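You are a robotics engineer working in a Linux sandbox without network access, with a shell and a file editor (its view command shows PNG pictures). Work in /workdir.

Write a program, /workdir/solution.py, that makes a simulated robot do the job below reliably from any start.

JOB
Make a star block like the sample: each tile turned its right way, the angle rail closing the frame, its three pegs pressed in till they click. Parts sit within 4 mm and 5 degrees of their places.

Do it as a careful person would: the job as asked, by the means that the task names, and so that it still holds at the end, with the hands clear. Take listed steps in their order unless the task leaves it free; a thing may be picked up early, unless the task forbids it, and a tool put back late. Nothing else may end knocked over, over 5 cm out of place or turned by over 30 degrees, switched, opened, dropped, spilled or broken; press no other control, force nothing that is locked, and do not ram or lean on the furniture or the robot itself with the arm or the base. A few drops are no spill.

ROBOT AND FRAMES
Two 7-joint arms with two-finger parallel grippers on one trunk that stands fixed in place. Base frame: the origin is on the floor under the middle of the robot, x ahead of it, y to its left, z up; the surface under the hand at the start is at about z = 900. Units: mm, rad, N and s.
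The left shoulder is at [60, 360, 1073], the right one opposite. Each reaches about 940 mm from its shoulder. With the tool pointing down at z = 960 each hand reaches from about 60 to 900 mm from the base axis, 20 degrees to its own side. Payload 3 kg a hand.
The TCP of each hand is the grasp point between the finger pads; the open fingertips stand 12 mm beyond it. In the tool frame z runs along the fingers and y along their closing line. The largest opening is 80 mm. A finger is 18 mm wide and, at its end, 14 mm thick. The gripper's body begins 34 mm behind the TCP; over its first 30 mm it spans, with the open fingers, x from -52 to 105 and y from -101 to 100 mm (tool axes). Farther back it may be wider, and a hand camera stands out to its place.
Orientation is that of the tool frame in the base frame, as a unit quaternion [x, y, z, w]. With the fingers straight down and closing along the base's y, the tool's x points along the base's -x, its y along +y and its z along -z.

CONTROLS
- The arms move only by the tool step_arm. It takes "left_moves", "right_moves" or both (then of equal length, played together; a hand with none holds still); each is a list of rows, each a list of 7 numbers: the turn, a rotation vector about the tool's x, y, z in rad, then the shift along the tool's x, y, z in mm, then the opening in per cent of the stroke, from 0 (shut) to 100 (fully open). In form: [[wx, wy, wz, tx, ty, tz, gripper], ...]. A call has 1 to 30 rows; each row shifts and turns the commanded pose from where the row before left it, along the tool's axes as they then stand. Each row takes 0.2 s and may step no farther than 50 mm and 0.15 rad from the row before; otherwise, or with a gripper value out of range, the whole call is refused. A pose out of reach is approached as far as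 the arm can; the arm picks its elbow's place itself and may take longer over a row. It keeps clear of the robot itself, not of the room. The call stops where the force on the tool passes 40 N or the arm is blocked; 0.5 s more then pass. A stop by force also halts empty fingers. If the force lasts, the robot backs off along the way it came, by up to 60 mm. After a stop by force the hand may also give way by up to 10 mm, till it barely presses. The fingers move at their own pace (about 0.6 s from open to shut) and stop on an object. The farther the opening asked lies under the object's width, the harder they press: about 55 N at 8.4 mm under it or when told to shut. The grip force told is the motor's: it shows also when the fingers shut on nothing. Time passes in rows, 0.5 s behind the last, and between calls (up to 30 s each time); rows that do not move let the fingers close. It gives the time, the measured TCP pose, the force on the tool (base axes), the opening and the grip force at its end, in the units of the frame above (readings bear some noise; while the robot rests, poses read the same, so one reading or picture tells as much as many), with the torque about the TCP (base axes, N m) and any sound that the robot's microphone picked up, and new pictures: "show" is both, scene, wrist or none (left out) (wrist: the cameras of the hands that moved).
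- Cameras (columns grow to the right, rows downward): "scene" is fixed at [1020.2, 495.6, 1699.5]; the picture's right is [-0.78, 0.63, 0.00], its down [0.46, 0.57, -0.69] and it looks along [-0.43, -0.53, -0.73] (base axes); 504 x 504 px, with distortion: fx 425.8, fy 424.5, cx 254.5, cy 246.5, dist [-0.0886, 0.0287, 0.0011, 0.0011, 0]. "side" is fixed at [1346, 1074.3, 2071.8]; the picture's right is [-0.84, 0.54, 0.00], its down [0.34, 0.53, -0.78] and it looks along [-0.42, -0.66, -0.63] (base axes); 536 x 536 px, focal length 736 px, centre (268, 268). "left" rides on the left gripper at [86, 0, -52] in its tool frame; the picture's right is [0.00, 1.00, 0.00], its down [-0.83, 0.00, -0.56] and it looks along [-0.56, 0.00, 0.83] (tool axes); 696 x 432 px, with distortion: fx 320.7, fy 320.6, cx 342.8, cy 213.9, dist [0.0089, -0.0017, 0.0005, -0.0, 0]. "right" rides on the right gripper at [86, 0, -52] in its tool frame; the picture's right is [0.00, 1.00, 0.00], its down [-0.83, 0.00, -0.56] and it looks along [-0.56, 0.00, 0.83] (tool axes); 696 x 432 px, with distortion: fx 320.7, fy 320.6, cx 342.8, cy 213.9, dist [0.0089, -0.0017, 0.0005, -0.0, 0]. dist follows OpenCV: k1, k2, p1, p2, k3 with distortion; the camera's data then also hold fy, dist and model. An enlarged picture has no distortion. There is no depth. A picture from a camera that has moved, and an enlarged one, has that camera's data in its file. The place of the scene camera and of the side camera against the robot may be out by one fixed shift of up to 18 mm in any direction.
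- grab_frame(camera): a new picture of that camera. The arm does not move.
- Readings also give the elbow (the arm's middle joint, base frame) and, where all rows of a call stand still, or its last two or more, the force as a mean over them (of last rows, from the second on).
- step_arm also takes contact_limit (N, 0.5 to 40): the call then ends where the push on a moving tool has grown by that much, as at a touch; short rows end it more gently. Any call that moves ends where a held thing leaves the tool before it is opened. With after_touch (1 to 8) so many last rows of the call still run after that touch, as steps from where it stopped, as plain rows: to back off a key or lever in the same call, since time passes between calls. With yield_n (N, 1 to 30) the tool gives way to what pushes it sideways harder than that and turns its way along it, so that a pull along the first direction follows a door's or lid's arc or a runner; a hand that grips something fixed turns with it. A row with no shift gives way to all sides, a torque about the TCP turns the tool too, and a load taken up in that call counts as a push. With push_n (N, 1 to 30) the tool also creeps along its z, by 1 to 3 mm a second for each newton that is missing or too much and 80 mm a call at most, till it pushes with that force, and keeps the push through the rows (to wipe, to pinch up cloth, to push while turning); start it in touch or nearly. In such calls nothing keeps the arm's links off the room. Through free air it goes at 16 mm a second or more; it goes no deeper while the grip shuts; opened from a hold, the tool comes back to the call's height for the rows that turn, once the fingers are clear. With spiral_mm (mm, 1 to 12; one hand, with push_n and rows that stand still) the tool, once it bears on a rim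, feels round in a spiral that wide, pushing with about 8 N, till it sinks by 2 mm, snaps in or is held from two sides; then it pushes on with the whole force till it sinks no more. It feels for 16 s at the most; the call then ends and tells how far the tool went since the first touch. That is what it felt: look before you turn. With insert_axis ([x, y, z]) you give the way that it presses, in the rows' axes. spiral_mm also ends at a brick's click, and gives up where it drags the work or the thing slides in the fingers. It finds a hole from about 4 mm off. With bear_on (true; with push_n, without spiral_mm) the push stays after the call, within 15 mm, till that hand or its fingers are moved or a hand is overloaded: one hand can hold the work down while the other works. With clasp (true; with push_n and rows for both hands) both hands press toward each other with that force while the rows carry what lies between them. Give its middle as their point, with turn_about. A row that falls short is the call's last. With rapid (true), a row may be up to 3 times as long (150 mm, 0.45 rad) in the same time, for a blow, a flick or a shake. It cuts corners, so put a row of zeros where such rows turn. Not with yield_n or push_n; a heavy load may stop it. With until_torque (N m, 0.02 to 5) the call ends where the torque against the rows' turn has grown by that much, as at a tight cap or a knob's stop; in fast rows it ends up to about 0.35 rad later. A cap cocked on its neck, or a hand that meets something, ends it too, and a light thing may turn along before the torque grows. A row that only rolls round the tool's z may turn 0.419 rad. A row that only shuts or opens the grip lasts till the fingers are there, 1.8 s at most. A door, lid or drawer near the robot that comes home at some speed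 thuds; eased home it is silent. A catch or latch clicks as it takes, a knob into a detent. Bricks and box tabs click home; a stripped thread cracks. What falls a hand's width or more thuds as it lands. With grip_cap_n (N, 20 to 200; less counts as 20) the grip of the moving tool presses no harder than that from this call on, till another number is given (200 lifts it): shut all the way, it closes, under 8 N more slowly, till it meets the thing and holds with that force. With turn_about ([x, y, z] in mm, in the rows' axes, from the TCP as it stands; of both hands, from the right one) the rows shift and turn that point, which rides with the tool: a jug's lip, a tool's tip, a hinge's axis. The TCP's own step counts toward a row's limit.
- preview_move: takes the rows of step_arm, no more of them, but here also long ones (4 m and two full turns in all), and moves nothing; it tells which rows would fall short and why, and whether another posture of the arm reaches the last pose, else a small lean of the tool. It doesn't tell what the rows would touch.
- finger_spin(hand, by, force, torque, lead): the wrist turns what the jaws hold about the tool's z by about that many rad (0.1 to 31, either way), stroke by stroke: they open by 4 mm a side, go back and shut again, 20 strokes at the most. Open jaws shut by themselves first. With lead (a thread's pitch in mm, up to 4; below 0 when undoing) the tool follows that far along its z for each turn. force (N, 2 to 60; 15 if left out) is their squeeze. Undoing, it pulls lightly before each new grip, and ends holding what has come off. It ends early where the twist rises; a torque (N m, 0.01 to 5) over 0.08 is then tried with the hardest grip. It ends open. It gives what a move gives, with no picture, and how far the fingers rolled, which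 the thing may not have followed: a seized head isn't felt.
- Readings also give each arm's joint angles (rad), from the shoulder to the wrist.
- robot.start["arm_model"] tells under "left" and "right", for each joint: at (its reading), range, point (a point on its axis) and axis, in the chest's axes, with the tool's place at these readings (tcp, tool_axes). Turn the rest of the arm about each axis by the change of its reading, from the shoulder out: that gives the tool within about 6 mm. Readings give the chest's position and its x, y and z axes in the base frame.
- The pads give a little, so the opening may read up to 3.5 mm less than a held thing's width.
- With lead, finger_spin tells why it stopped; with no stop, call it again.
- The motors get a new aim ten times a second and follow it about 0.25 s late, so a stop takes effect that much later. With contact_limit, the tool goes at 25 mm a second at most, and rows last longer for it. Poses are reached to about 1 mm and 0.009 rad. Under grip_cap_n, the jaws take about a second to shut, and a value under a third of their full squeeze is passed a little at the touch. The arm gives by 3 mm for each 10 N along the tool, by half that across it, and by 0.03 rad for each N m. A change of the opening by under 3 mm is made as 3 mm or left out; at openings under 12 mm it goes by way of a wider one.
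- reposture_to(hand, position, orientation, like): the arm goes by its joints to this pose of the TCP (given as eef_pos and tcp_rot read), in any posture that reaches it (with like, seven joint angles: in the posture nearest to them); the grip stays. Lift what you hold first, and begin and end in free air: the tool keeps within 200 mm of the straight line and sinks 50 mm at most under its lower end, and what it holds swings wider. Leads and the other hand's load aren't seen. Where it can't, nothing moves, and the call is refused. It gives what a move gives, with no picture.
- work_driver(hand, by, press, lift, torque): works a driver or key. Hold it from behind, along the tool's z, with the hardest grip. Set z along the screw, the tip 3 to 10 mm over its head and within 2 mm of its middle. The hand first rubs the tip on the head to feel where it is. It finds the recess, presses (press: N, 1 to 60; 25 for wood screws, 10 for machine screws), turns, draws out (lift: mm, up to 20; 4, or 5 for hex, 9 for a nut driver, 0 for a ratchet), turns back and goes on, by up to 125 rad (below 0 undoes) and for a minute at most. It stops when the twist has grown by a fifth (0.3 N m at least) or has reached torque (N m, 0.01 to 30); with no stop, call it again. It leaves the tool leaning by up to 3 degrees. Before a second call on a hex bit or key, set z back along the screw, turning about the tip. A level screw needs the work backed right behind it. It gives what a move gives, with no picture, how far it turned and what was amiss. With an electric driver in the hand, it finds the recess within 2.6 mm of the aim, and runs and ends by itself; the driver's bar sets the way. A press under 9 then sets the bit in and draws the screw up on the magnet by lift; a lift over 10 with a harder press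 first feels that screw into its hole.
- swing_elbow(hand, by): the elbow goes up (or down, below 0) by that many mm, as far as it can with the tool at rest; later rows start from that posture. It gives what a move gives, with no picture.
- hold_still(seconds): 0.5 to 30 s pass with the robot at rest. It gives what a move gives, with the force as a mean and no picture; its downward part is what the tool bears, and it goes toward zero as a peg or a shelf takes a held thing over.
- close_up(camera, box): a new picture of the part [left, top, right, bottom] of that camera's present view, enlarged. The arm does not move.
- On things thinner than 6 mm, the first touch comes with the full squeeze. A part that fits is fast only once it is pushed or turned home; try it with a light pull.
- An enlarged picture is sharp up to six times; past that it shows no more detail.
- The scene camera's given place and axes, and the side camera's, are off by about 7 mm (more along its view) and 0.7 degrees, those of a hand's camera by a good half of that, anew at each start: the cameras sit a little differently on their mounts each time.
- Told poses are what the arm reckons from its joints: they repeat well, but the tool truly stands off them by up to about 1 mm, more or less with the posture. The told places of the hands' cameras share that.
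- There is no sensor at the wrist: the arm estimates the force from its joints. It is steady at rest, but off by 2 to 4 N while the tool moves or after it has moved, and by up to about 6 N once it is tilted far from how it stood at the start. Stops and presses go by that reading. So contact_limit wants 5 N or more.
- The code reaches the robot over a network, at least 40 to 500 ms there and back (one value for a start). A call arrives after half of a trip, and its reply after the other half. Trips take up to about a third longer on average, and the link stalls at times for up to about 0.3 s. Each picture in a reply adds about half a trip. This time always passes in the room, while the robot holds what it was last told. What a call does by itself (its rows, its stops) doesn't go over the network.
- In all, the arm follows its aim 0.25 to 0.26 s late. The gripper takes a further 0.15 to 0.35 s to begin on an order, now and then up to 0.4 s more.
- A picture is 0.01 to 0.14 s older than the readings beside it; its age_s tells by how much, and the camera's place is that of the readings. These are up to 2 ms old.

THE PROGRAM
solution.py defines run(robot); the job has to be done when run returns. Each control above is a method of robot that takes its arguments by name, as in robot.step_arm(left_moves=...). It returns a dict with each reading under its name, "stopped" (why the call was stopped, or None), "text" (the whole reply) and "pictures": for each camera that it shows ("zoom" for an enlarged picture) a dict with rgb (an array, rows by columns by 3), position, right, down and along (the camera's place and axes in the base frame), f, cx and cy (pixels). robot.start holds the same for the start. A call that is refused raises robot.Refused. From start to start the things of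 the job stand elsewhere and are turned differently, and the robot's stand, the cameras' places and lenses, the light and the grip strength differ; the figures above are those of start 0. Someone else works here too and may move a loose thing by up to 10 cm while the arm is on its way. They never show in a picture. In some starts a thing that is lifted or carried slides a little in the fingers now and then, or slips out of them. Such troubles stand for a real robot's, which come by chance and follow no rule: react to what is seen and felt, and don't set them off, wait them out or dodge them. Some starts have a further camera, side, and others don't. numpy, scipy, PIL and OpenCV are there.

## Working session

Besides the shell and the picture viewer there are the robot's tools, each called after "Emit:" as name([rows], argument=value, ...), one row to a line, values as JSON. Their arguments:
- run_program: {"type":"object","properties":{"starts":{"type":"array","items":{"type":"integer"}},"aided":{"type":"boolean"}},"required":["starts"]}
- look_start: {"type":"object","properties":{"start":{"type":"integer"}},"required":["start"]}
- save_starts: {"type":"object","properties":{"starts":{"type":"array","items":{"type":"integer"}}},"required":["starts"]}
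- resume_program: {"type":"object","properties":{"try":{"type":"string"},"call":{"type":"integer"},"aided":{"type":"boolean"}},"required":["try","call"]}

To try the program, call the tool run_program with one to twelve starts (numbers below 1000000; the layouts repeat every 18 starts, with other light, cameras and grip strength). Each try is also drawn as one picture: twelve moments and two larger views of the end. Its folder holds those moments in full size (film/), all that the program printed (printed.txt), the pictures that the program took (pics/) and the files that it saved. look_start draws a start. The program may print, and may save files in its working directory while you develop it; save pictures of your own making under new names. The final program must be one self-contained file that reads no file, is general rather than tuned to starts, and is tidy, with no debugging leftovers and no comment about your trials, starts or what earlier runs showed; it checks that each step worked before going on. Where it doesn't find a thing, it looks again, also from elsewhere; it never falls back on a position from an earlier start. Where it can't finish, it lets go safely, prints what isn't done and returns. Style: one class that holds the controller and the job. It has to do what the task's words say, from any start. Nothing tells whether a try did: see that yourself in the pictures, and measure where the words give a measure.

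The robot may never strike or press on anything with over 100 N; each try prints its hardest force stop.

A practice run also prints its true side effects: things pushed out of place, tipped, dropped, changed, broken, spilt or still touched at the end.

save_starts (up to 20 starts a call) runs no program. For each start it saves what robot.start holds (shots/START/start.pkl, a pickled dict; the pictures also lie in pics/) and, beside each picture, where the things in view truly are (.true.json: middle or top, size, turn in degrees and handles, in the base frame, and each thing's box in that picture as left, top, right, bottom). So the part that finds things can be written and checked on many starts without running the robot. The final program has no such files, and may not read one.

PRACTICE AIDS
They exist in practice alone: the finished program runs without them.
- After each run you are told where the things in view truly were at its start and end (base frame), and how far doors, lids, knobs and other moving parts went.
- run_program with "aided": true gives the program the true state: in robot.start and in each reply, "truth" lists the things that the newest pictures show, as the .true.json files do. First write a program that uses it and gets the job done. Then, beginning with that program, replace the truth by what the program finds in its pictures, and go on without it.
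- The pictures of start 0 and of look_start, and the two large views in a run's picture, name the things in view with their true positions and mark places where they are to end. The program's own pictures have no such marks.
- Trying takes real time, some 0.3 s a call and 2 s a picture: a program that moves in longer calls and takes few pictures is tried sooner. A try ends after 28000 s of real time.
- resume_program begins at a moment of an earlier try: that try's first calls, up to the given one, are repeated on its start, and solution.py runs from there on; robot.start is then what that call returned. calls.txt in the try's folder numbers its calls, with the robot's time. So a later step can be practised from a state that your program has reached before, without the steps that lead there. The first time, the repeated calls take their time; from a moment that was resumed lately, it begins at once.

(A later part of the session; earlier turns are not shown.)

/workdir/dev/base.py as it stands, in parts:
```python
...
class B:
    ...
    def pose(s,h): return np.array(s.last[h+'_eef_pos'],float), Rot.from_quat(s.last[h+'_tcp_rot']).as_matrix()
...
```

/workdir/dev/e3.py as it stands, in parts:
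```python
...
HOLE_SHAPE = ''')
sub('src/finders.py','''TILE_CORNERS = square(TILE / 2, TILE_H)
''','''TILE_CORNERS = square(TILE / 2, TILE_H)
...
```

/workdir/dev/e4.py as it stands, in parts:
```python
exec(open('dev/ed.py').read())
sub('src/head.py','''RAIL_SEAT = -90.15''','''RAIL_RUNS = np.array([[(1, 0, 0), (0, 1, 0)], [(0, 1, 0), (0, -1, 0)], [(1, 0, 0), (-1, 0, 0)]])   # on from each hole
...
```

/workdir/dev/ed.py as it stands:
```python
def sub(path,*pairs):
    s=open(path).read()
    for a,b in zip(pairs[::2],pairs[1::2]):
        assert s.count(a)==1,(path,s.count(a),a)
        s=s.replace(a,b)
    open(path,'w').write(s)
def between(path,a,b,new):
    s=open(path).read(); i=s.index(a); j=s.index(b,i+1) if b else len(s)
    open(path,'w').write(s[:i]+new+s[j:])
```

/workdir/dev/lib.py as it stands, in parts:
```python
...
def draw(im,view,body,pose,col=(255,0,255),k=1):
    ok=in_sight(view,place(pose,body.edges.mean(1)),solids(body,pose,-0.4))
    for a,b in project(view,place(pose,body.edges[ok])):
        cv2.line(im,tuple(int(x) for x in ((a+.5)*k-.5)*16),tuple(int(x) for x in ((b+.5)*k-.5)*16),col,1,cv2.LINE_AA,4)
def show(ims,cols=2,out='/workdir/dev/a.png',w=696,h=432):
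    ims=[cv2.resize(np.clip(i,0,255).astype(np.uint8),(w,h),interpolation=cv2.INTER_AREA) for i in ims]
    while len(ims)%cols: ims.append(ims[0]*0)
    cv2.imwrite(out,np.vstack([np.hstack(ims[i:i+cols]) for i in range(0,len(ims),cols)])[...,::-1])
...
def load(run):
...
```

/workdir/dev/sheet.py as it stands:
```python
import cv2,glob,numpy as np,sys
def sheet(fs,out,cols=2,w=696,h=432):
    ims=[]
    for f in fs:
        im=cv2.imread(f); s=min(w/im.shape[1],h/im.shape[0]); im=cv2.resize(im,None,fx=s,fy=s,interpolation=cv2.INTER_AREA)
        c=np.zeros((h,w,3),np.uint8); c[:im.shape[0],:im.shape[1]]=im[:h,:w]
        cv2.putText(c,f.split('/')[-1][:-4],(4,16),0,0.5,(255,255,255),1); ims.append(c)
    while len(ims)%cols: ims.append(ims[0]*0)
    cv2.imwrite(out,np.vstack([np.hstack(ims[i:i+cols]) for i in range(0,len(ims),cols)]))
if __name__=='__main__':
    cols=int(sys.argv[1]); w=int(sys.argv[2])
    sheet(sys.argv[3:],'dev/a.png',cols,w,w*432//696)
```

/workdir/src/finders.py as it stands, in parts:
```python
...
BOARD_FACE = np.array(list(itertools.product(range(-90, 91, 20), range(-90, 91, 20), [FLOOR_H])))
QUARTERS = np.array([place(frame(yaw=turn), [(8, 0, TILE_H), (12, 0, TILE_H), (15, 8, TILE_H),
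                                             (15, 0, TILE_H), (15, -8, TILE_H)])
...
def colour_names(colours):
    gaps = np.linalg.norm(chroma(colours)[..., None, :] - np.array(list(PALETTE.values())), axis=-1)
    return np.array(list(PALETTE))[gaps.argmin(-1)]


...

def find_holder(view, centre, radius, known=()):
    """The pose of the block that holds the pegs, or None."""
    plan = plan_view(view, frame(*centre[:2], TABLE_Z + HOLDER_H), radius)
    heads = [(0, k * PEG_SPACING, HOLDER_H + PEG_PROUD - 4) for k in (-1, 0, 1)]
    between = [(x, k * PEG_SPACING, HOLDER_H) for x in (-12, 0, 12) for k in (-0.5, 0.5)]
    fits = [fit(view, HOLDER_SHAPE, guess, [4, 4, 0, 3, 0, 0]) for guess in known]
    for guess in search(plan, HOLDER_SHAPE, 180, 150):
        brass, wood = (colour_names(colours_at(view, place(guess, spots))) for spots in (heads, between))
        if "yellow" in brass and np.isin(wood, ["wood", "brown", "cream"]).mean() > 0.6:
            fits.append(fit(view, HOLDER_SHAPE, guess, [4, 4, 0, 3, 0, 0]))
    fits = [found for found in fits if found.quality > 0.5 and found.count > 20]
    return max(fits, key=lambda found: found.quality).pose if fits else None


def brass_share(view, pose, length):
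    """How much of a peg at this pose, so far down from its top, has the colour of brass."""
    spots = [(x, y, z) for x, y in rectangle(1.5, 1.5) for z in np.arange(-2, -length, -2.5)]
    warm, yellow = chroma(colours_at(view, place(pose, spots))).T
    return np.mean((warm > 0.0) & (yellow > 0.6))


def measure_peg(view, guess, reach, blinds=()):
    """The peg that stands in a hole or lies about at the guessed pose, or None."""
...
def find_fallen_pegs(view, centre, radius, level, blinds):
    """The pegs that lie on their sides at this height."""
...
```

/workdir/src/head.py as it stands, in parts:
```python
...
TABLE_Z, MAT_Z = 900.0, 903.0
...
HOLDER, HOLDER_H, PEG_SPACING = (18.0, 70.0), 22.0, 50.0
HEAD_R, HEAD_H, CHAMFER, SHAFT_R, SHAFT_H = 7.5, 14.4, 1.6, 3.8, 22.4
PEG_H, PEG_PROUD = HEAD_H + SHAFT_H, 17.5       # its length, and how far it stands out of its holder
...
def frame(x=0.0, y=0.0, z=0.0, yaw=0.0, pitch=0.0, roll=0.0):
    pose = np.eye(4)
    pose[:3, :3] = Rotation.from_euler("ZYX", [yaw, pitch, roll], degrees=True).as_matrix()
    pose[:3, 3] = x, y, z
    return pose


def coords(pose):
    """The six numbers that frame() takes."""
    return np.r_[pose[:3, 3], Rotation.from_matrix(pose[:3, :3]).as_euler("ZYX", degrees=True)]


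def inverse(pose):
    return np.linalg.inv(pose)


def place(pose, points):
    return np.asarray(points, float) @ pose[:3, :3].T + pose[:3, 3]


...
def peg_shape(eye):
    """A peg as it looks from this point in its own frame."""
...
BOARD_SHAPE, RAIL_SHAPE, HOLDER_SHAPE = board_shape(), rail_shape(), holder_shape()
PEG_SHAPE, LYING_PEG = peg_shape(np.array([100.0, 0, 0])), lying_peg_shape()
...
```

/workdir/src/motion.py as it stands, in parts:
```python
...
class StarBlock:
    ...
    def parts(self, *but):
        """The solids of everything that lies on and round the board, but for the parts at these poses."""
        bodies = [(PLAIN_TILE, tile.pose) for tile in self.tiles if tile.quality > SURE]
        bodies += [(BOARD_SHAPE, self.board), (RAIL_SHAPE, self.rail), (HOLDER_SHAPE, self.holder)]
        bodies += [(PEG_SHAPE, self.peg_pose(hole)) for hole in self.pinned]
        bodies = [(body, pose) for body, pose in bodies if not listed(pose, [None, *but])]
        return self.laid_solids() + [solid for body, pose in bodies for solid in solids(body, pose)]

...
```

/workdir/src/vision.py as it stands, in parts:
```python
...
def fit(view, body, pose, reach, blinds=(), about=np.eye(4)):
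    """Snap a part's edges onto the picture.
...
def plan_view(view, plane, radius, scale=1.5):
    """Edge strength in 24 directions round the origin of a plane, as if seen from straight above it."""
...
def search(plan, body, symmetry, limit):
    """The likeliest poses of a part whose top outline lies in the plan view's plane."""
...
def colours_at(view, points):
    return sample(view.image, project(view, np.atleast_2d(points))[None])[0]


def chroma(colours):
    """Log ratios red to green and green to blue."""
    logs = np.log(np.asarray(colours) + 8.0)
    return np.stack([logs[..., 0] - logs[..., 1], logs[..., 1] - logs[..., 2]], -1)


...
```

```bash
cd /workdir && cat > dev/t35.py <<'EOF'
exec(open('/workdir/dev/lib.py').read())
ims=[]
for run,k in (('020_start0',76),('020_start1',82),('020_start16',79),('020_start10',74)):
    g=load(run); v,j=g(k); print(run,coords(j.holder),coords(inverse(j.board)@j.holder))
    im=np.ascontiguousarray(np.clip(v.image,0,255).astype(np.uint8)); draw(im,v,HOLDER_SHAPE,j.holder); ims.append(im)
    v,_=g(11);im=np.ascontiguousarray(np.clip(v.image,0,255).astype(np.uint8)); draw(im,v,HOLDER_SHAPE,j.holder); ims.append(im)
show(ims,2)
EOF
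python3 dev/t35.py
```

```text
020_start0 [ 800.3  -499.4   900.    111.91    0.      0.  ] [  34.99 -323.73   -3.    111.92    0.      0.  ]
020_start1 [ 652.59 -467.23  900.    112.03    0.      0.  ] [ -13.   -343.38   -3.    112.12    0.      0.  ]
020_start16 [ 751.68 -569.08  900.    112.01    0.      0.  ] [ -12.89 -342.61   -3.    111.98    0.      0.  ]
020_start10 [ 653.29 -417.61  900.    112.12    0.      0.  ] [ -13.04 -342.52   -3.    111.94    0.      0.  ]
```

View /workdir/dev/a.png

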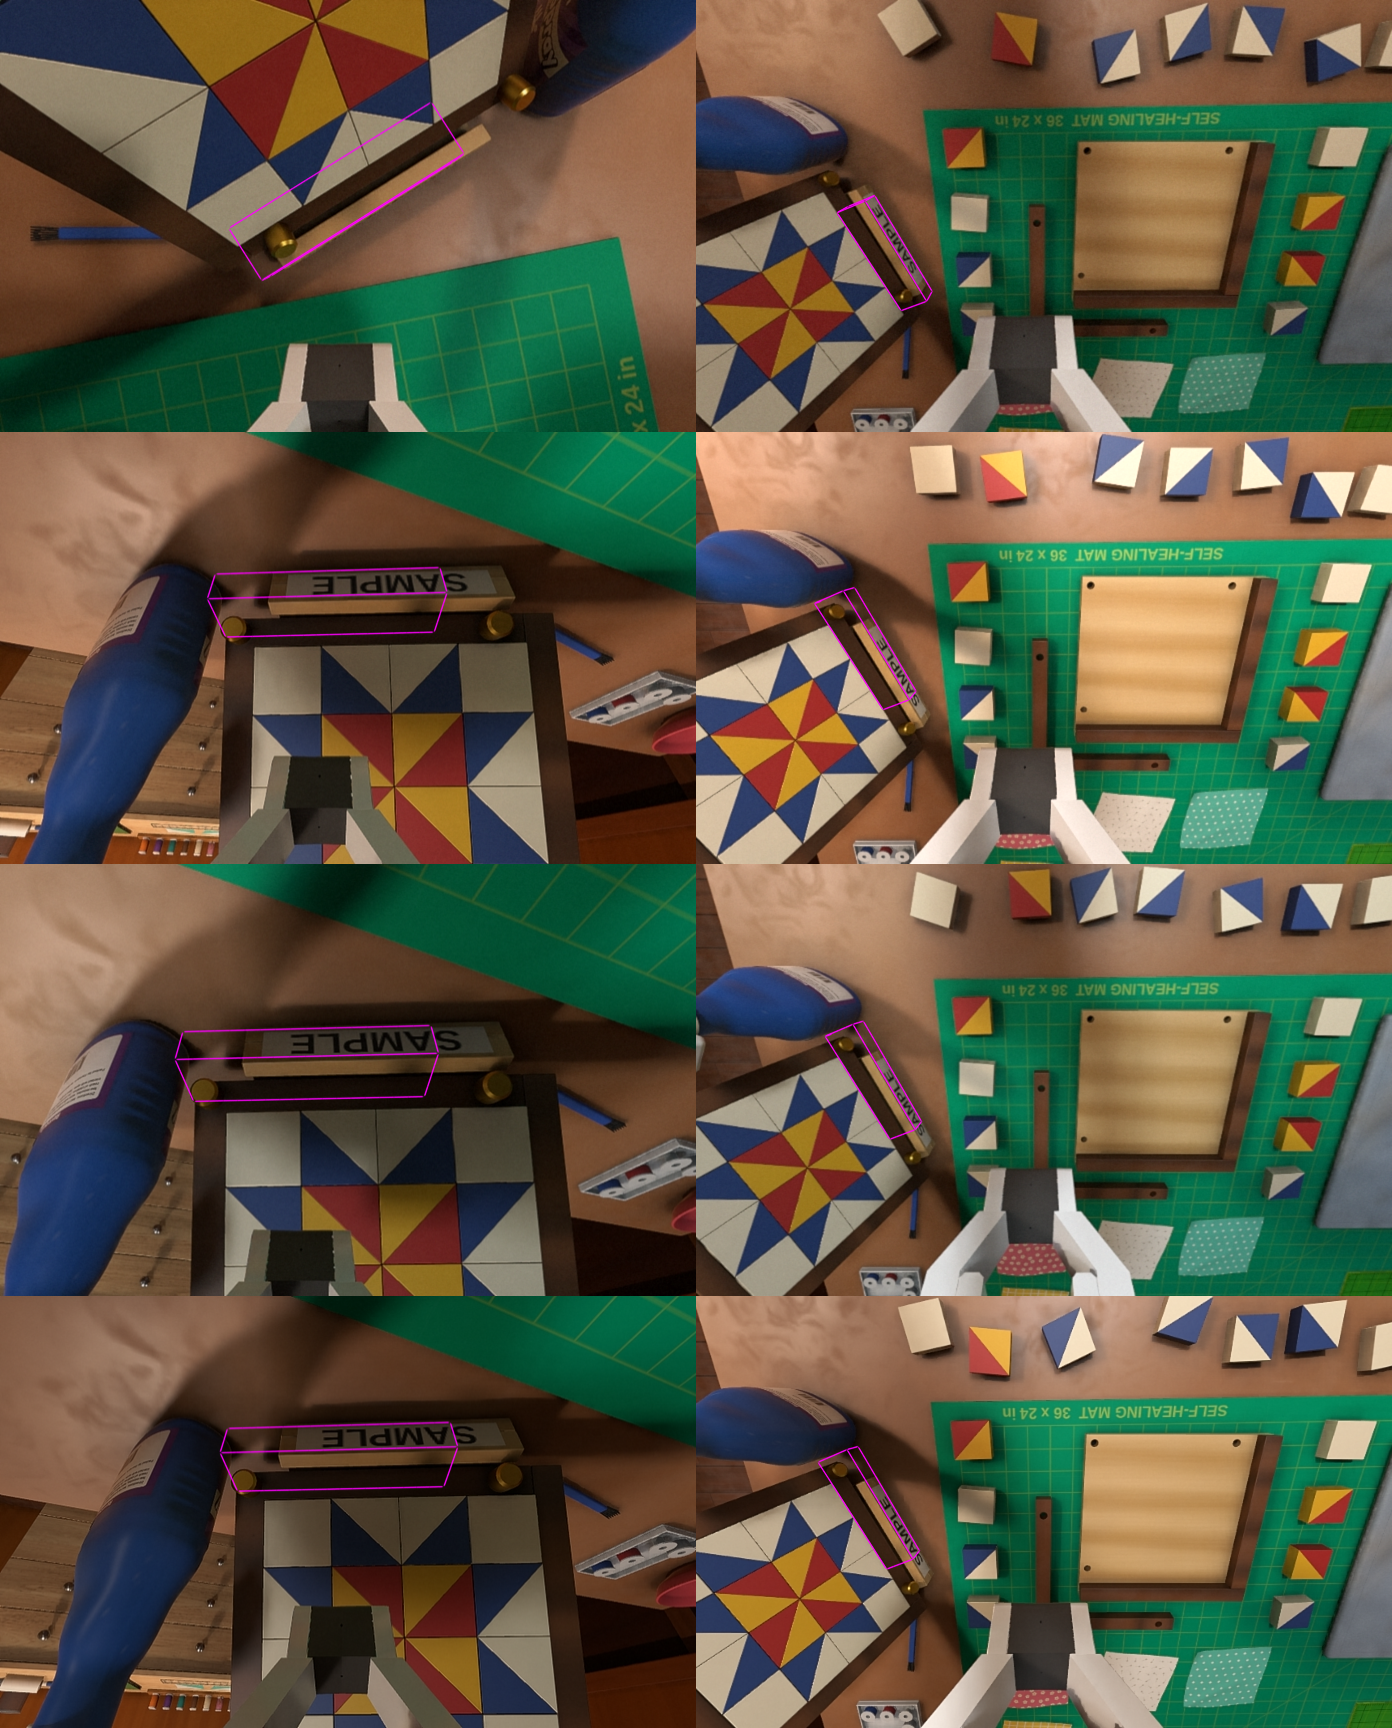

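```bash
cd /workdir && cat dev/t20.py | head -30; cat > dev/t36.py <<'EOF'
exec(open('/workdir/dev/lib.py').read())
def cands(view,centre,radius):
    plan = plan_view(view, frame(*centre[:2], TABLE_Z + HOLDER_H), radius)
    heads = [(0, k * PEG_SPACING, HOLDER_H + PEG_PROUD - 4) for k in (-1, 0, 1)]
    between = [(x, k * PEG_SPACING, HOLDER_H) for x in (-12, 0, 12) for k in (-0.5, 0.5)]
    out=[]
    for guess in search(plan, HOLDER_SHAPE, 180, 150):
        brass, wood = (colour_names(colours_at(view, place(guess, spots))) for spots in (heads, between))
        if "yellow" in brass and np.isin(wood, ["wood", "brown", "cream"]).mean() > 0.6:
            f=fit(view, HOLDER_SHAPE, guess, [4, 4, 0, 3, 0, 0])
            sh=[brass_share(view,f.pose@frame(0,k*50,HOLDER_H+PEG_PROUD),HEAD_H) for k in (-1,0,1)]
            if f.quality>.5 and f.count>20: out.append((f,list(brass).count('yellow'),sh))
    return out
for run in sorted(glob.glob('/workdir/runs/020*'))+sorted(glob.glob('/workdir/runs/019_start[46]'))+sorted(glob.glob('/workdir/runs/015_start[39]')):
    run=os.path.basename(run); g=load(run)
    for k,(x,y) in zip((11,12,13),((-60,-150),(-90,190),(-190,380))):
        v,j=g(k)
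        if v.focal[0]>330: continue
        for f,n,sh in sorted(cands(v,place(j.board,[x,y,0]),340),key=lambda c:-c[0].quality)[:2]:
            print(run,k,coords(inverse(j.board)@f.pose)[[0,1,3]].round(),'%.2f'%f.quality,f.count,n,np.array(sh))
EOF
python3 dev/t36.py
```

```text
exec(open('/workdir/dev/lib.py').read())
ims=[]
for run,k,x,y in (('015_start5',89,325,170),('015_start5',91,325,150),('015_start3',80,352,150),('015_start9',85,345,140),('015_start5',96,335,150),('015_start12',79,340,150)):
    v,j=load(run)(k); im=np.clip(v.image,0,255).astype(np.uint8)
    ims.append(cv2.resize(im[y-55:y+55,x-55:x+55],(440,440),interpolation=cv2.INTER_CUBIC))
    print(v.focal, np.linalg.norm(v.eye-place(v.tool,[0,0,34])))
show(ims,3,w=440,h=440)
020_start0 11 [  36. -325.  112.] 0.80 53 1 [1. 0. 0.]
020_start0 11 [ -12. -344.  112.] 0.80 48 1 [0. 0. 1.]
020_start0 12 [-189.  451.    6.] 0.94 62 3 [0.95 1.   1.  ]
020_start0 12 [ 98. -62.   0.] 0.56 37 1 [0.05 0.   0.  ]
020_start0 13 [-189.  451.    6.] 0.82 54 3 [1.   0.95 1.  ]
020_start1 11 [ -12. -343.  112.] 0.68 41 1 [0. 0. 1.]
020_start1 12 [-194.  435.    1.] 0.98 65 2 [0.85 0.85 0.9 ]
020_start1 12 [-194.  423.    1.] 0.85 56 2 [0.1 0.6 0.9]
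020_start1 13 [-194.  434.    1.] 0.94 62 3 [1.   0.95 0.95]
020_start1 13 [-193.  372.    1.] 0.51 31 1 [0.   0.   0.05]
020_start10 11 [ -13. -342.  112.] 0.75 45 1 [0. 0. 1.]
020_start10 12 [-200.  395.  169.] 0.73 48 3 [0.9  0.85 0.95]
020_start10 13 [-199.  395.  169.] 0.97 64 3 [1. 1. 1.]
020_start10 13 [-208.  351.  169.] 0.58 38 2 [1. 1. 0.]
020_start16 11 [ -13. -344.  112.] 0.74 45 1 [0. 0. 1.]
020_start16 12 [-195.  422.  178.] 0.98 50 2 [1.  0.8 0.8]
020_start16 12 [-195.  411.  178.] 0.84 42 2 [0.9 0.6 0.1]
020_start16 13 [-195.  422.   -2.] 0.95 63 3 [1.   0.95 1.  ]
020_start16 13 [-196.  382.   -2.] 0.68 45 1 [0.   0.65 0.25]
020_start5 12 [-192.  390.    5.] 0.98 65 2 [0.85 0.9  1.  ]
020_start5 13 [-190.  391.    5.] 0.95 63 2 [0.95 0.95 1.  ]
020_start5 13 [-196.  331.  177.] 0.62 37 1 [0.4 0.  0. ]
020_start7 12 [-199.  428.   11.] 0.76 50 3 [0.85 0.9  1.  ]
020_start7 12 [-197.  416.   11.] 0.64 42 2 [0.1 0.6 0.9]
020_start7 13 [-200.  427.   11.] 0.92 61 3 [1. 1. 1.]
019_start4 12 [-212.  430.    1.] 0.96 49 3 [0.8  0.95 1.  ]
019_start4 12 [-212.  417.    1.] 0.80 41 2 [0.1 0.6 0.9]
019_start4 13 [-213.  430.    1.] 0.94 62 3 [1.  0.9 1. ]
019_start6 12 [-209.  393.  178.] 0.95 63 3 [0.9 0.8 1. ]
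019_start6 13 [-209.  393.  178.] 0.78 46 3 [1. 1. 1.]
019_start6 13 [-66.  96.  89.] 0.69 34 1 [0.55 0.   0.  ]
015_start3 11 [  32. -325.  112.] 0.85 56 1 [1. 0. 0.]
015_start3 12 [-191.  399.   10.] 0.97 64 2 [0.8 0.8 0.9]
015_start3 13 [-192.  399.   10.] 1.00 60 3 [1. 1. 1.]
015_start3 13 [-26. 111.  91.] 0.67 35 1 [0.3  0.05 0.05]
015_start9 11 [ -12. -343.  112.] 0.76 50 1 [0.   0.   0.95]
015_start9 12 [-203.  391.  174.] 0.98 65 2 [1.   0.95 1.  ]
015_start9 12 [-204.  380.  174.] 0.85 56 2 [0.9  0.65 0.15]
015_start9 13 [-203.  390.  174.] 0.92 61 3 [1. 1. 1.]
015_start9 13 [-207.  353.  174.] 0.62 38 1 [0.05 0.2  0.  ]
```

```bash
cd /workdir && python3 - <<'EOF'
exec(open('dev/ed.py').read())
between('src/finders.py','def find_holder(','def brass_share(','''def find_holder(view, centre, radius, pegs, known=()):
    """The pose of the block that holds so many pegs, or None. At a known pose it may be empty."""
    def stocked(pose, share):
        return sum(brass_share(view, pose @ slot, HEAD_H) > share for slot in SLOTS) >= max(pegs, 1)

    plan = plan_view(view, frame(*centre[:2], TABLE_Z + HOLDER_H), radius)
    guesses = [guess for guess in search(plan, HOLDER_SHAPE, 180, 150) if stocked(guess, 0.3)]
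    fits = [fit(view, HOLDER_SHAPE, guess, [4, 4, 0, 3, 0, 0]) for guess in guesses]
    fits = [found for found in fits if stocked(found.pose, 0.7)]
    fits += [fit(view, HOLDER_SHAPE, guess, [4, 4, 0, 3, 0, 0]) for guess in known]
    best = max(fits, key=lambda found: found.quality, default=None)
    return best.pose if best and best.quality > 0.7 and best.count > 25 else None


''')
sub('src/finders.py','''QUARTERS = np''','''SLOTS = [frame(0, k * PEG_SPACING, HOLDER_H + PEG_PROUD) for k in (-1, 0, 1)]
QUARTERS = np''')
EOF
ls runs/014_start1/pics/*.png | wc -l; cat runs/014_start1/log.txt | cut -c1-160 | head -20; python3 dev/sheet.py 3 600 $(ls runs/014_start1/pics/*.png | grep -v "/000" | head -9)
```

```text
5
  818 p-1 c439 STOP right  [585.7 65.0 1083.7 0.0 25.0 0.0] [124.5 -242.2 -19.8 -0.5 -0.0 0.4]
```

View /workdir/dev/a.png

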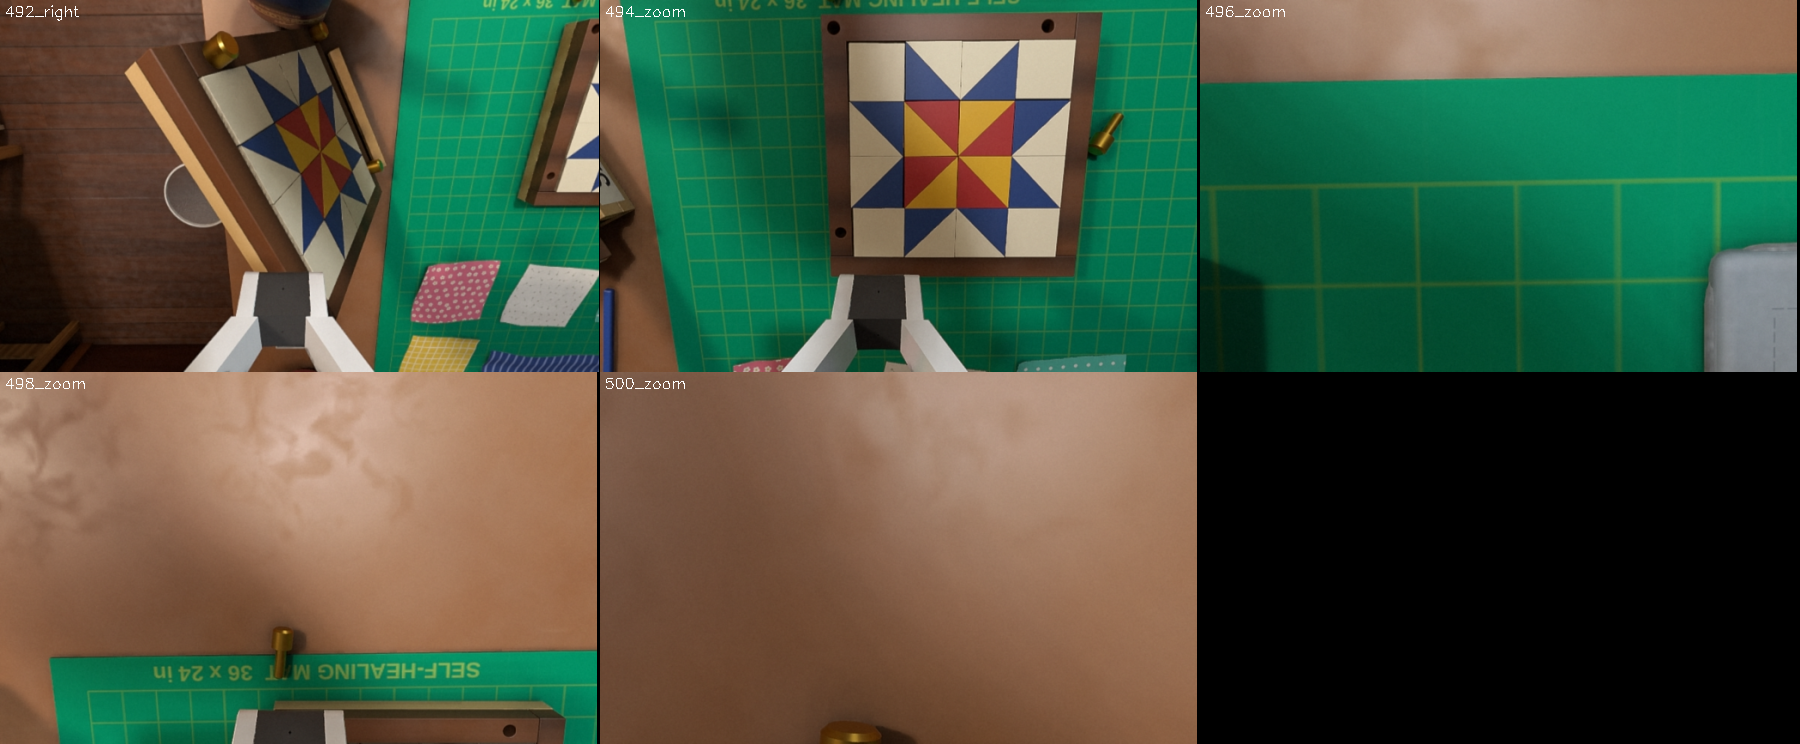

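```bash
cd /workdir && cat > dev/t37.py <<'EOF'
exec(open('/workdir/dev/lib.py').read())
def halo(view,pose):
    spots=[(0,s*(r+2.5),z) for s in (1,-1) for r,zs in ((HEAD_R,(-3,-7,-11)),(SHAFT_R,(-20,-25,-30,-35))) for z in zs]
    warm,yellow=chroma(colours_at(view,place(pose,spots))).T
    return np.mean((warm>0)&(yellow>0.6))
g=load('014_start1')
for k,c in ((1,(665,-20)),(3,(530,-200))):
    v,j=g(k)
    for level in (900,903):
        for p in find_fallen_pegs(v,np.array([*c,903.]),130,level,[]): print('true',k,level,coords(p.pose),'%.2f %.2f'%(p.quality,brass_share(v,p.pose,PEG_H)),halo(v,p.pose))
for run,ks in (('020_start0',(77,79,80,86,87,93,94,102)),('020_start1',(87,95,100,106)),('020_start10',(76,79,92))):
    g=load(run)
    for k in ks:
        v,j=g(k)
        for p in find_fallen_pegs(v,j.board[:3,3],100,933,j.parts()): print(run,k,coords(p.pose)[:2],'%.2f %.2f'%(p.quality,brass_share(v,p.pose,PEG_H)),'%.2f'%halo(v,p.pose))
EOF
python3 dev/t37.py
```

```text
020_start0 77 [ 765.15 -148.83] 1.78 1.00 0.79
020_start0 77 [ 760.91 -208.03] 1.57 0.96 0.36
020_start0 77 [ 724.09 -208.17] 1.39 0.82 0.29
020_start0 79 [ 772.23 -141.76] 1.66 0.98 0.57
020_start0 79 [ 761.48 -208.44] 1.66 0.96 0.36
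020_start0 80 [ 742.03 -214.61] 1.65 1.00 0.43
020_start0 80 [ 775.9  -152.53] 1.60 0.96 0.43
020_start0 80 [ 793.46 -217.37] 1.45 0.86 0.29
020_start0 86 [ 779.88 -182.87] 1.73 0.95 0.29
020_start0 86 [ 740.09 -212.37] 1.64 1.00 0.50
020_start0 86 [ 758.78 -148.59] 1.55 0.93 0.79
020_start0 87 [ 793.61 -180.64] 1.61 0.96 0.36
020_start0 87 [ 758.4  -215.23] 1.60 0.96 0.36
020_start0 87 [ 733.36 -183.78] 1.48 0.89 0.50
020_start0 93 [ 754.59 -214.84] 1.60 0.96 0.43
020_start0 93 [ 759.14 -149.17] 1.56 0.96 0.79
020_start0 94 [ 764.77 -208.56] 1.71 0.98 0.36
020_start0 94 [ 773.3  -142.23] 1.60 0.96 0.43
020_start0 94 [ 740.27 -168.75] 1.45 0.86 0.43
020_start0 102 [ 797.14 -177.51] 1.62 1.00 0.36
020_start0 102 [ 730.35 -169.04] 1.59 1.00 0.43
020_start0 102 [ 773.45 -139.91] 1.56 0.96 0.43
020_start0 102 [ 767.01 -208.44] 1.56 1.00 0.36
020_start1 87 [ 668.4  -157.85] 1.62 1.00 0.43
020_start1 87 [ 627.96 -118.93] 1.61 1.00 0.43
020_start1 87 [ 698.66 -128.71] 1.59 0.95 0.36
020_start1 95 [ 660.37 -128.53] 1.59 0.96 0.29
020_start1 95 [635.95 -87.95] 1.45 0.86 0.36
020_start1 100 [ 667.11 -155.34] 1.58 1.00 0.43
020_start1 100 [ 626.44 -116.71] 1.58 1.00 0.43
020_start1 106 [ 626.63 -117.22] 1.65 1.00 0.43
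020_start10 76 [ 667.04 -108.93] 1.45 0.89 0.50
020_start10 79 [674.78 -39.02] 1.69 0.96 0.50
020_start10 79 [ 667.26 -107.91] 1.59 1.00 0.43
020_start10 79 [626.16 -68.6 ] 1.58 0.98 0.50
020_start10 92 [665.53 -47.38] 1.61 1.00 0.43
020_start10 92 [625.94 -67.87] 1.57 0.95 0.57
```

```bash
cd /workdir && cat > dev/t38.py <<'EOF'
exec(open('/workdir/dev/lib.py').read())
def unproject(v,px,z):
    r=v.camera[:3,:3]@np.r_[(np.array(px)-v.centre)/v.focal,1]; return v.eye+r*(z-v.eye[2])/r[2]
g=load('014_start1'); ims=[]
for k,px in ((1,(507*696/600,135*696/600)),(3,(283*696/600,278*696/600))):
    v,j=g(k); c=unproject(v,px,910); print(k,c,v.eye,v.focal)
    im=np.ascontiguousarray(np.clip(v.image*1.3,0,255).astype(np.uint8)); K=6
    im=cv2.resize(im,None,fx=K,fy=K,interpolation=cv2.INTER_CUBIC); raw=im.copy()
    gs=search(plan_view(v, frame(*c[:2], 903 + HEAD_R), 130, 1.0), LYING_PEG, 360, 300)
    for i,guess in enumerate(gs):
        guess = guess @ frame(z=0.5, pitch=-84)
        if np.linalg.norm(place(guess,[0,0,-18])[:2]-c[:2])<15:
            b=brass_share(v, guess, PEG_H); m=measure_peg(v, guess, [0, 3, 3, 0, 4, 8], [])
            print(i,len(gs),coords(guess),b,measure_peg.last)
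            f=fit(v,peg_shape(place(inverse(guess),v.eye)),guess,[0,3,3,0,4,8]); draw(im,v,peg_shape(place(inverse(f.pose),v.eye)),f.pose,(0,255,255),K)
    x,y=(np.array(px)*K).astype(int); ims+=[raw[y-250:y+250,x-250:x+250],im[y-250:y+250,x-250:x+250]]
show(ims,4,w=450,h=450)
EOF
python3 dev/t38.py
```

```text
1 [542.55 114.89 910.  ] [ 553.87   70.83 1076.23] [801.2 801.2]
1 58 [ 566.55  128.86  911.   -172.5   -84.      0.  ] 0.0 (np.float64(0.5909090909090909), 26, np.float64(0.0))
24 58 [542.75 125.87 911.   -67.5  -84.    -0.  ] 0.0 (np.float64(0.5), 29, np.float64(0.0))
45 58 [566.55 101.91 911.   172.5  -84.     0.  ] 0.0 (np.float64(0.546875), 35, np.float64(0.0))
3 [ 491.16 -208.29  910.  ] [ 469.64 -199.17 1072.72] [801.2 801.2]
```

View /workdir/dev/a.png

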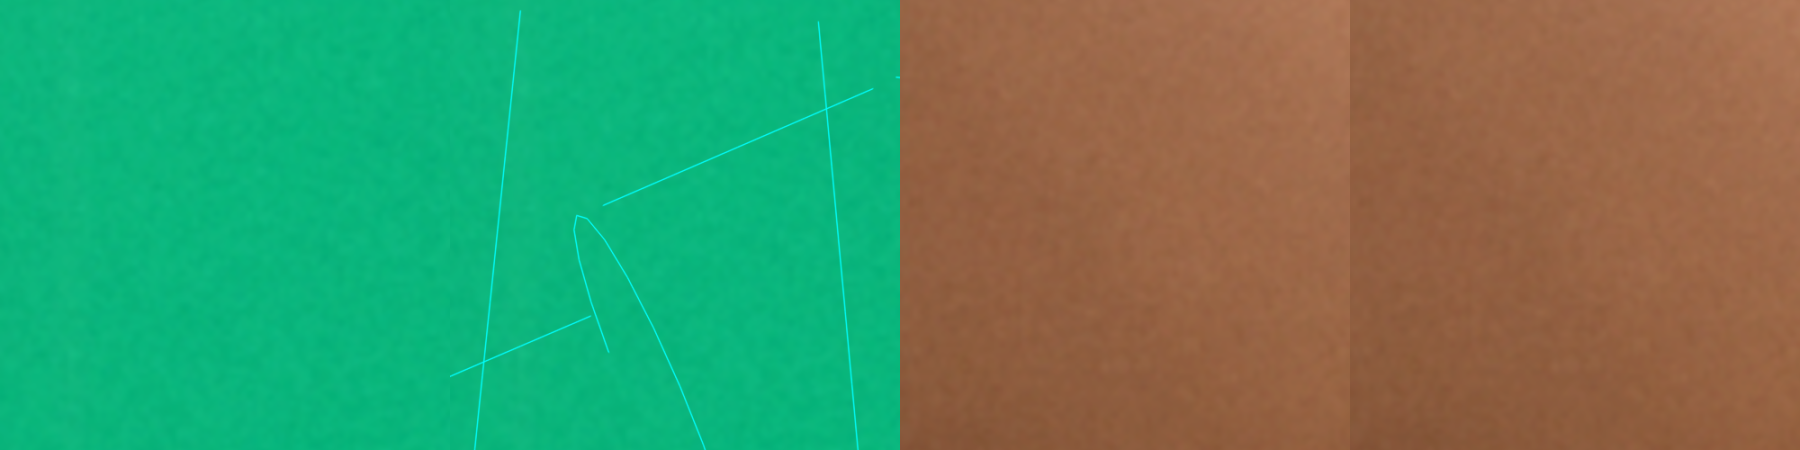

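```bash
cd /workdir && sed -i 's/((1,(507/((0,(507/; s/,(3,(283/,(2,(283/' dev/t38.py && python3 dev/t38.py
```

```text
0 [651.84   2.07 910.  ] [ 654.87 -171.18 1144.49] [326.4 326.4]
0 300 [663.95  -2.5  911.   150.   -84.     0.  ] 0.9285714285714286 (np.float64(0.9454545454545454), 52, np.float64(0.9285714285714286))
1 300 [634.83  -0.95 911.    -7.5  -84.    -0.  ] 0.16071428571428573 (np.float64(0.5714285714285714), 24, np.float64(0.19642857142857142))
2 300 [655.86  -6.94 911.    82.5  -84.     0.  ] 0.39285714285714285 (np.float64(0.6290322580645161), 39, np.float64(0.4107142857142857))
9 300 [642.82  -9.94 911.    97.5  -84.     0.  ] 0.21428571428571427 (np.float64(0.59375), 38, np.float64(0.19642857142857142))
2 [ 524.64 -217.46  910.  ] [ 446.13 -199.76 1162.42] [428.1 428.1]
2 97 [ 510.63 -215.48  911.     -7.5   -84.     -0.  ] 1.0 (np.float64(0.8448275862068966), 49, np.float64(1.0))
27 97 [ 549.65 -220.43  911.    172.5   -84.      0.  ] 0.9285714285714286 (np.float64(0.5192307692307693), 27, np.float64(0.9285714285714286))
30 97 [ 512.01 -205.54  911.    -15.    -84.      0.  ] 0.07142857142857142 (np.float64(0.6833333333333333), 41, np.float64(0.2857142857142857))
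32 97 [ 549.78 -204.46  911.    180.    -84.      0.  ] 0.0 (np.float64(0.5769230769230769), 30, np.float64(0.0))
91 97 [ 495.65 -210.66  911.    -22.5   -84.      0.  ] 0.5535714285714286 (np.float64(0.3548387096774194), 22, np.float64(0.5178571428571429))
92 97 [ 528.62 -212.66  911.   -157.5   -84.      0.  ] 0.5714285714285714 (np.float64(0.3829787234042553), 18, np.float64(0.5))
```

View /workdir/dev/a.png

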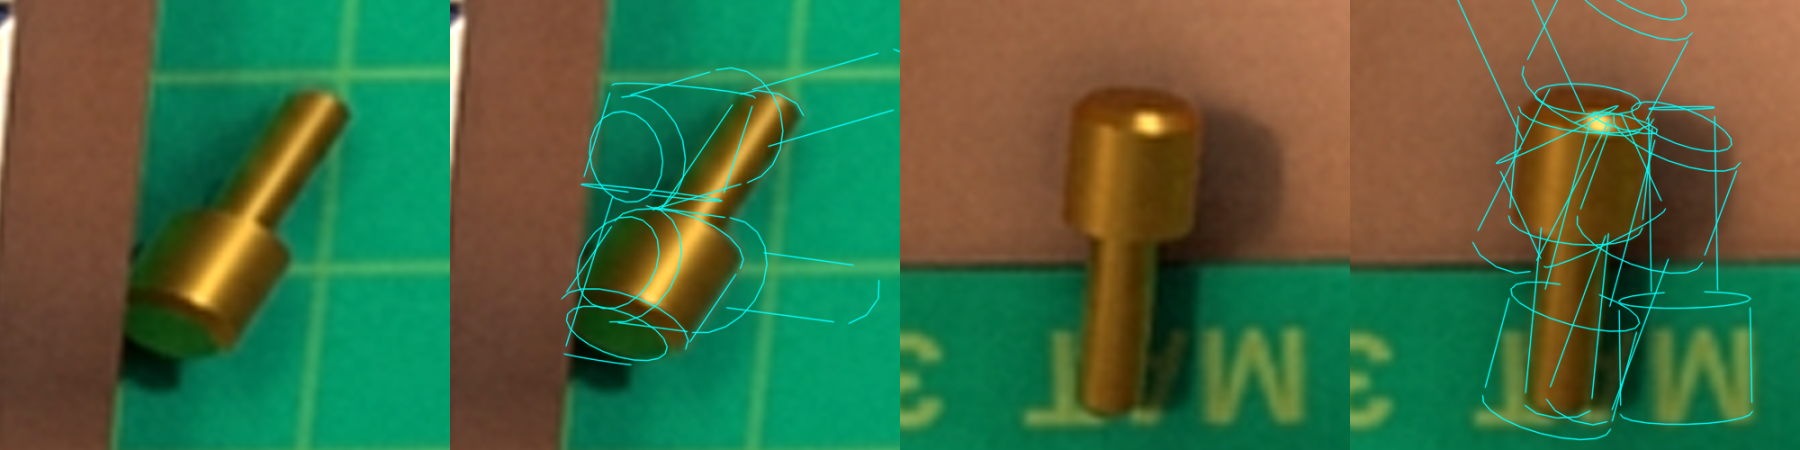

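```bash
cd /workdir && cat > dev/t37.py <<'EOF'
exec(open('/workdir/dev/lib.py').read())
def gloss(view,pose):
    spots=[(0,y*r,z) for y in np.linspace(-.7,.7,9) for r,zs in ((HEAD_R,(-4,-7,-10)),(SHAFT_R,(-22,-27,-32))) for z in zs]
    c=colours_at(view,place(pose,spots)); warm,yellow=chroma(c).T
    L=np.log(c[(warm>0)&(yellow>0.6)].sum(1)+24)
    return np.subtract(*np.percentile(L,[85,15]))
g=load('014_start1')
for k,c in ((0,(665,-20)),(2,(530,-200))):
    v,j=g(k)
    for level in (900,903):
        for p in find_fallen_pegs(v,np.array([*c,903.]),130,level,[]): print('true',k,level,coords(p.pose),'%.2f %.2f'%(p.quality,brass_share(v,p.pose,PEG_H)),'%.2f'%gloss(v,p.pose))
out=[]
for run,ks in (('020_start0',(77,79,80,86,87,93,94,102)),('020_start1',(87,95,100,106)),('020_start10',(76,79,92))):
    g=load(run)
    for k in ks:
        v,j=g(k)
        for p in find_fallen_pegs(v,j.board[:3,3],100,933,j.parts()): out.append((p.quality-brass_share(v,p.pose,PEG_H),gloss(v,p.pose)))
print(np.array(out).T)
EOF
python3 dev/t37.py
```

```text
true 0 900 [665.37  -3.28 908.35 149.06 -80.64  -4.92] 1.85 0.93 1.03
true 0 900 [ 696.17 -126.9   908.31  157.43  -83.92    4.53] 1.57 0.91 0.20
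true 0 903 [665.33  -5.44 911.27 148.66 -79.96  -5.07] 1.87 0.93 1.00
true 2 900 [ 510.11 -216.26  908.42   -8.81  -89.45    2.41] 1.90 1.00 0.50
true 2 903 [ 509.24 -216.07  911.39   -7.52  -88.4     1.17] 1.84 1.00 0.51
[[0.78 0.61 0.57 0.68 0.7  0.65 0.63 0.59 0.78 0.64 0.62 0.64 0.64 0.59 0.64 0.59 0.72 0.63 0.59 0.62 0.59 0.6  0.56 0.62 0.61 0.64 0.63 0.59 0.58 0.58 0.65
  0.55 0.72 0.59 0.6  0.61 0.62]
 [0.04 0.07 0.05 0.06 0.07 0.11 0.12 0.14 0.17 0.12 0.06 0.16 0.15 0.04 0.13 0.06 0.05 0.03 0.15 0.08 0.03 0.03 0.04 0.18 0.07 0.1  0.04 0.2  0.07 0.08 0.09
  0.03 0.1  0.02 0.15 0.09 0.17]]
```

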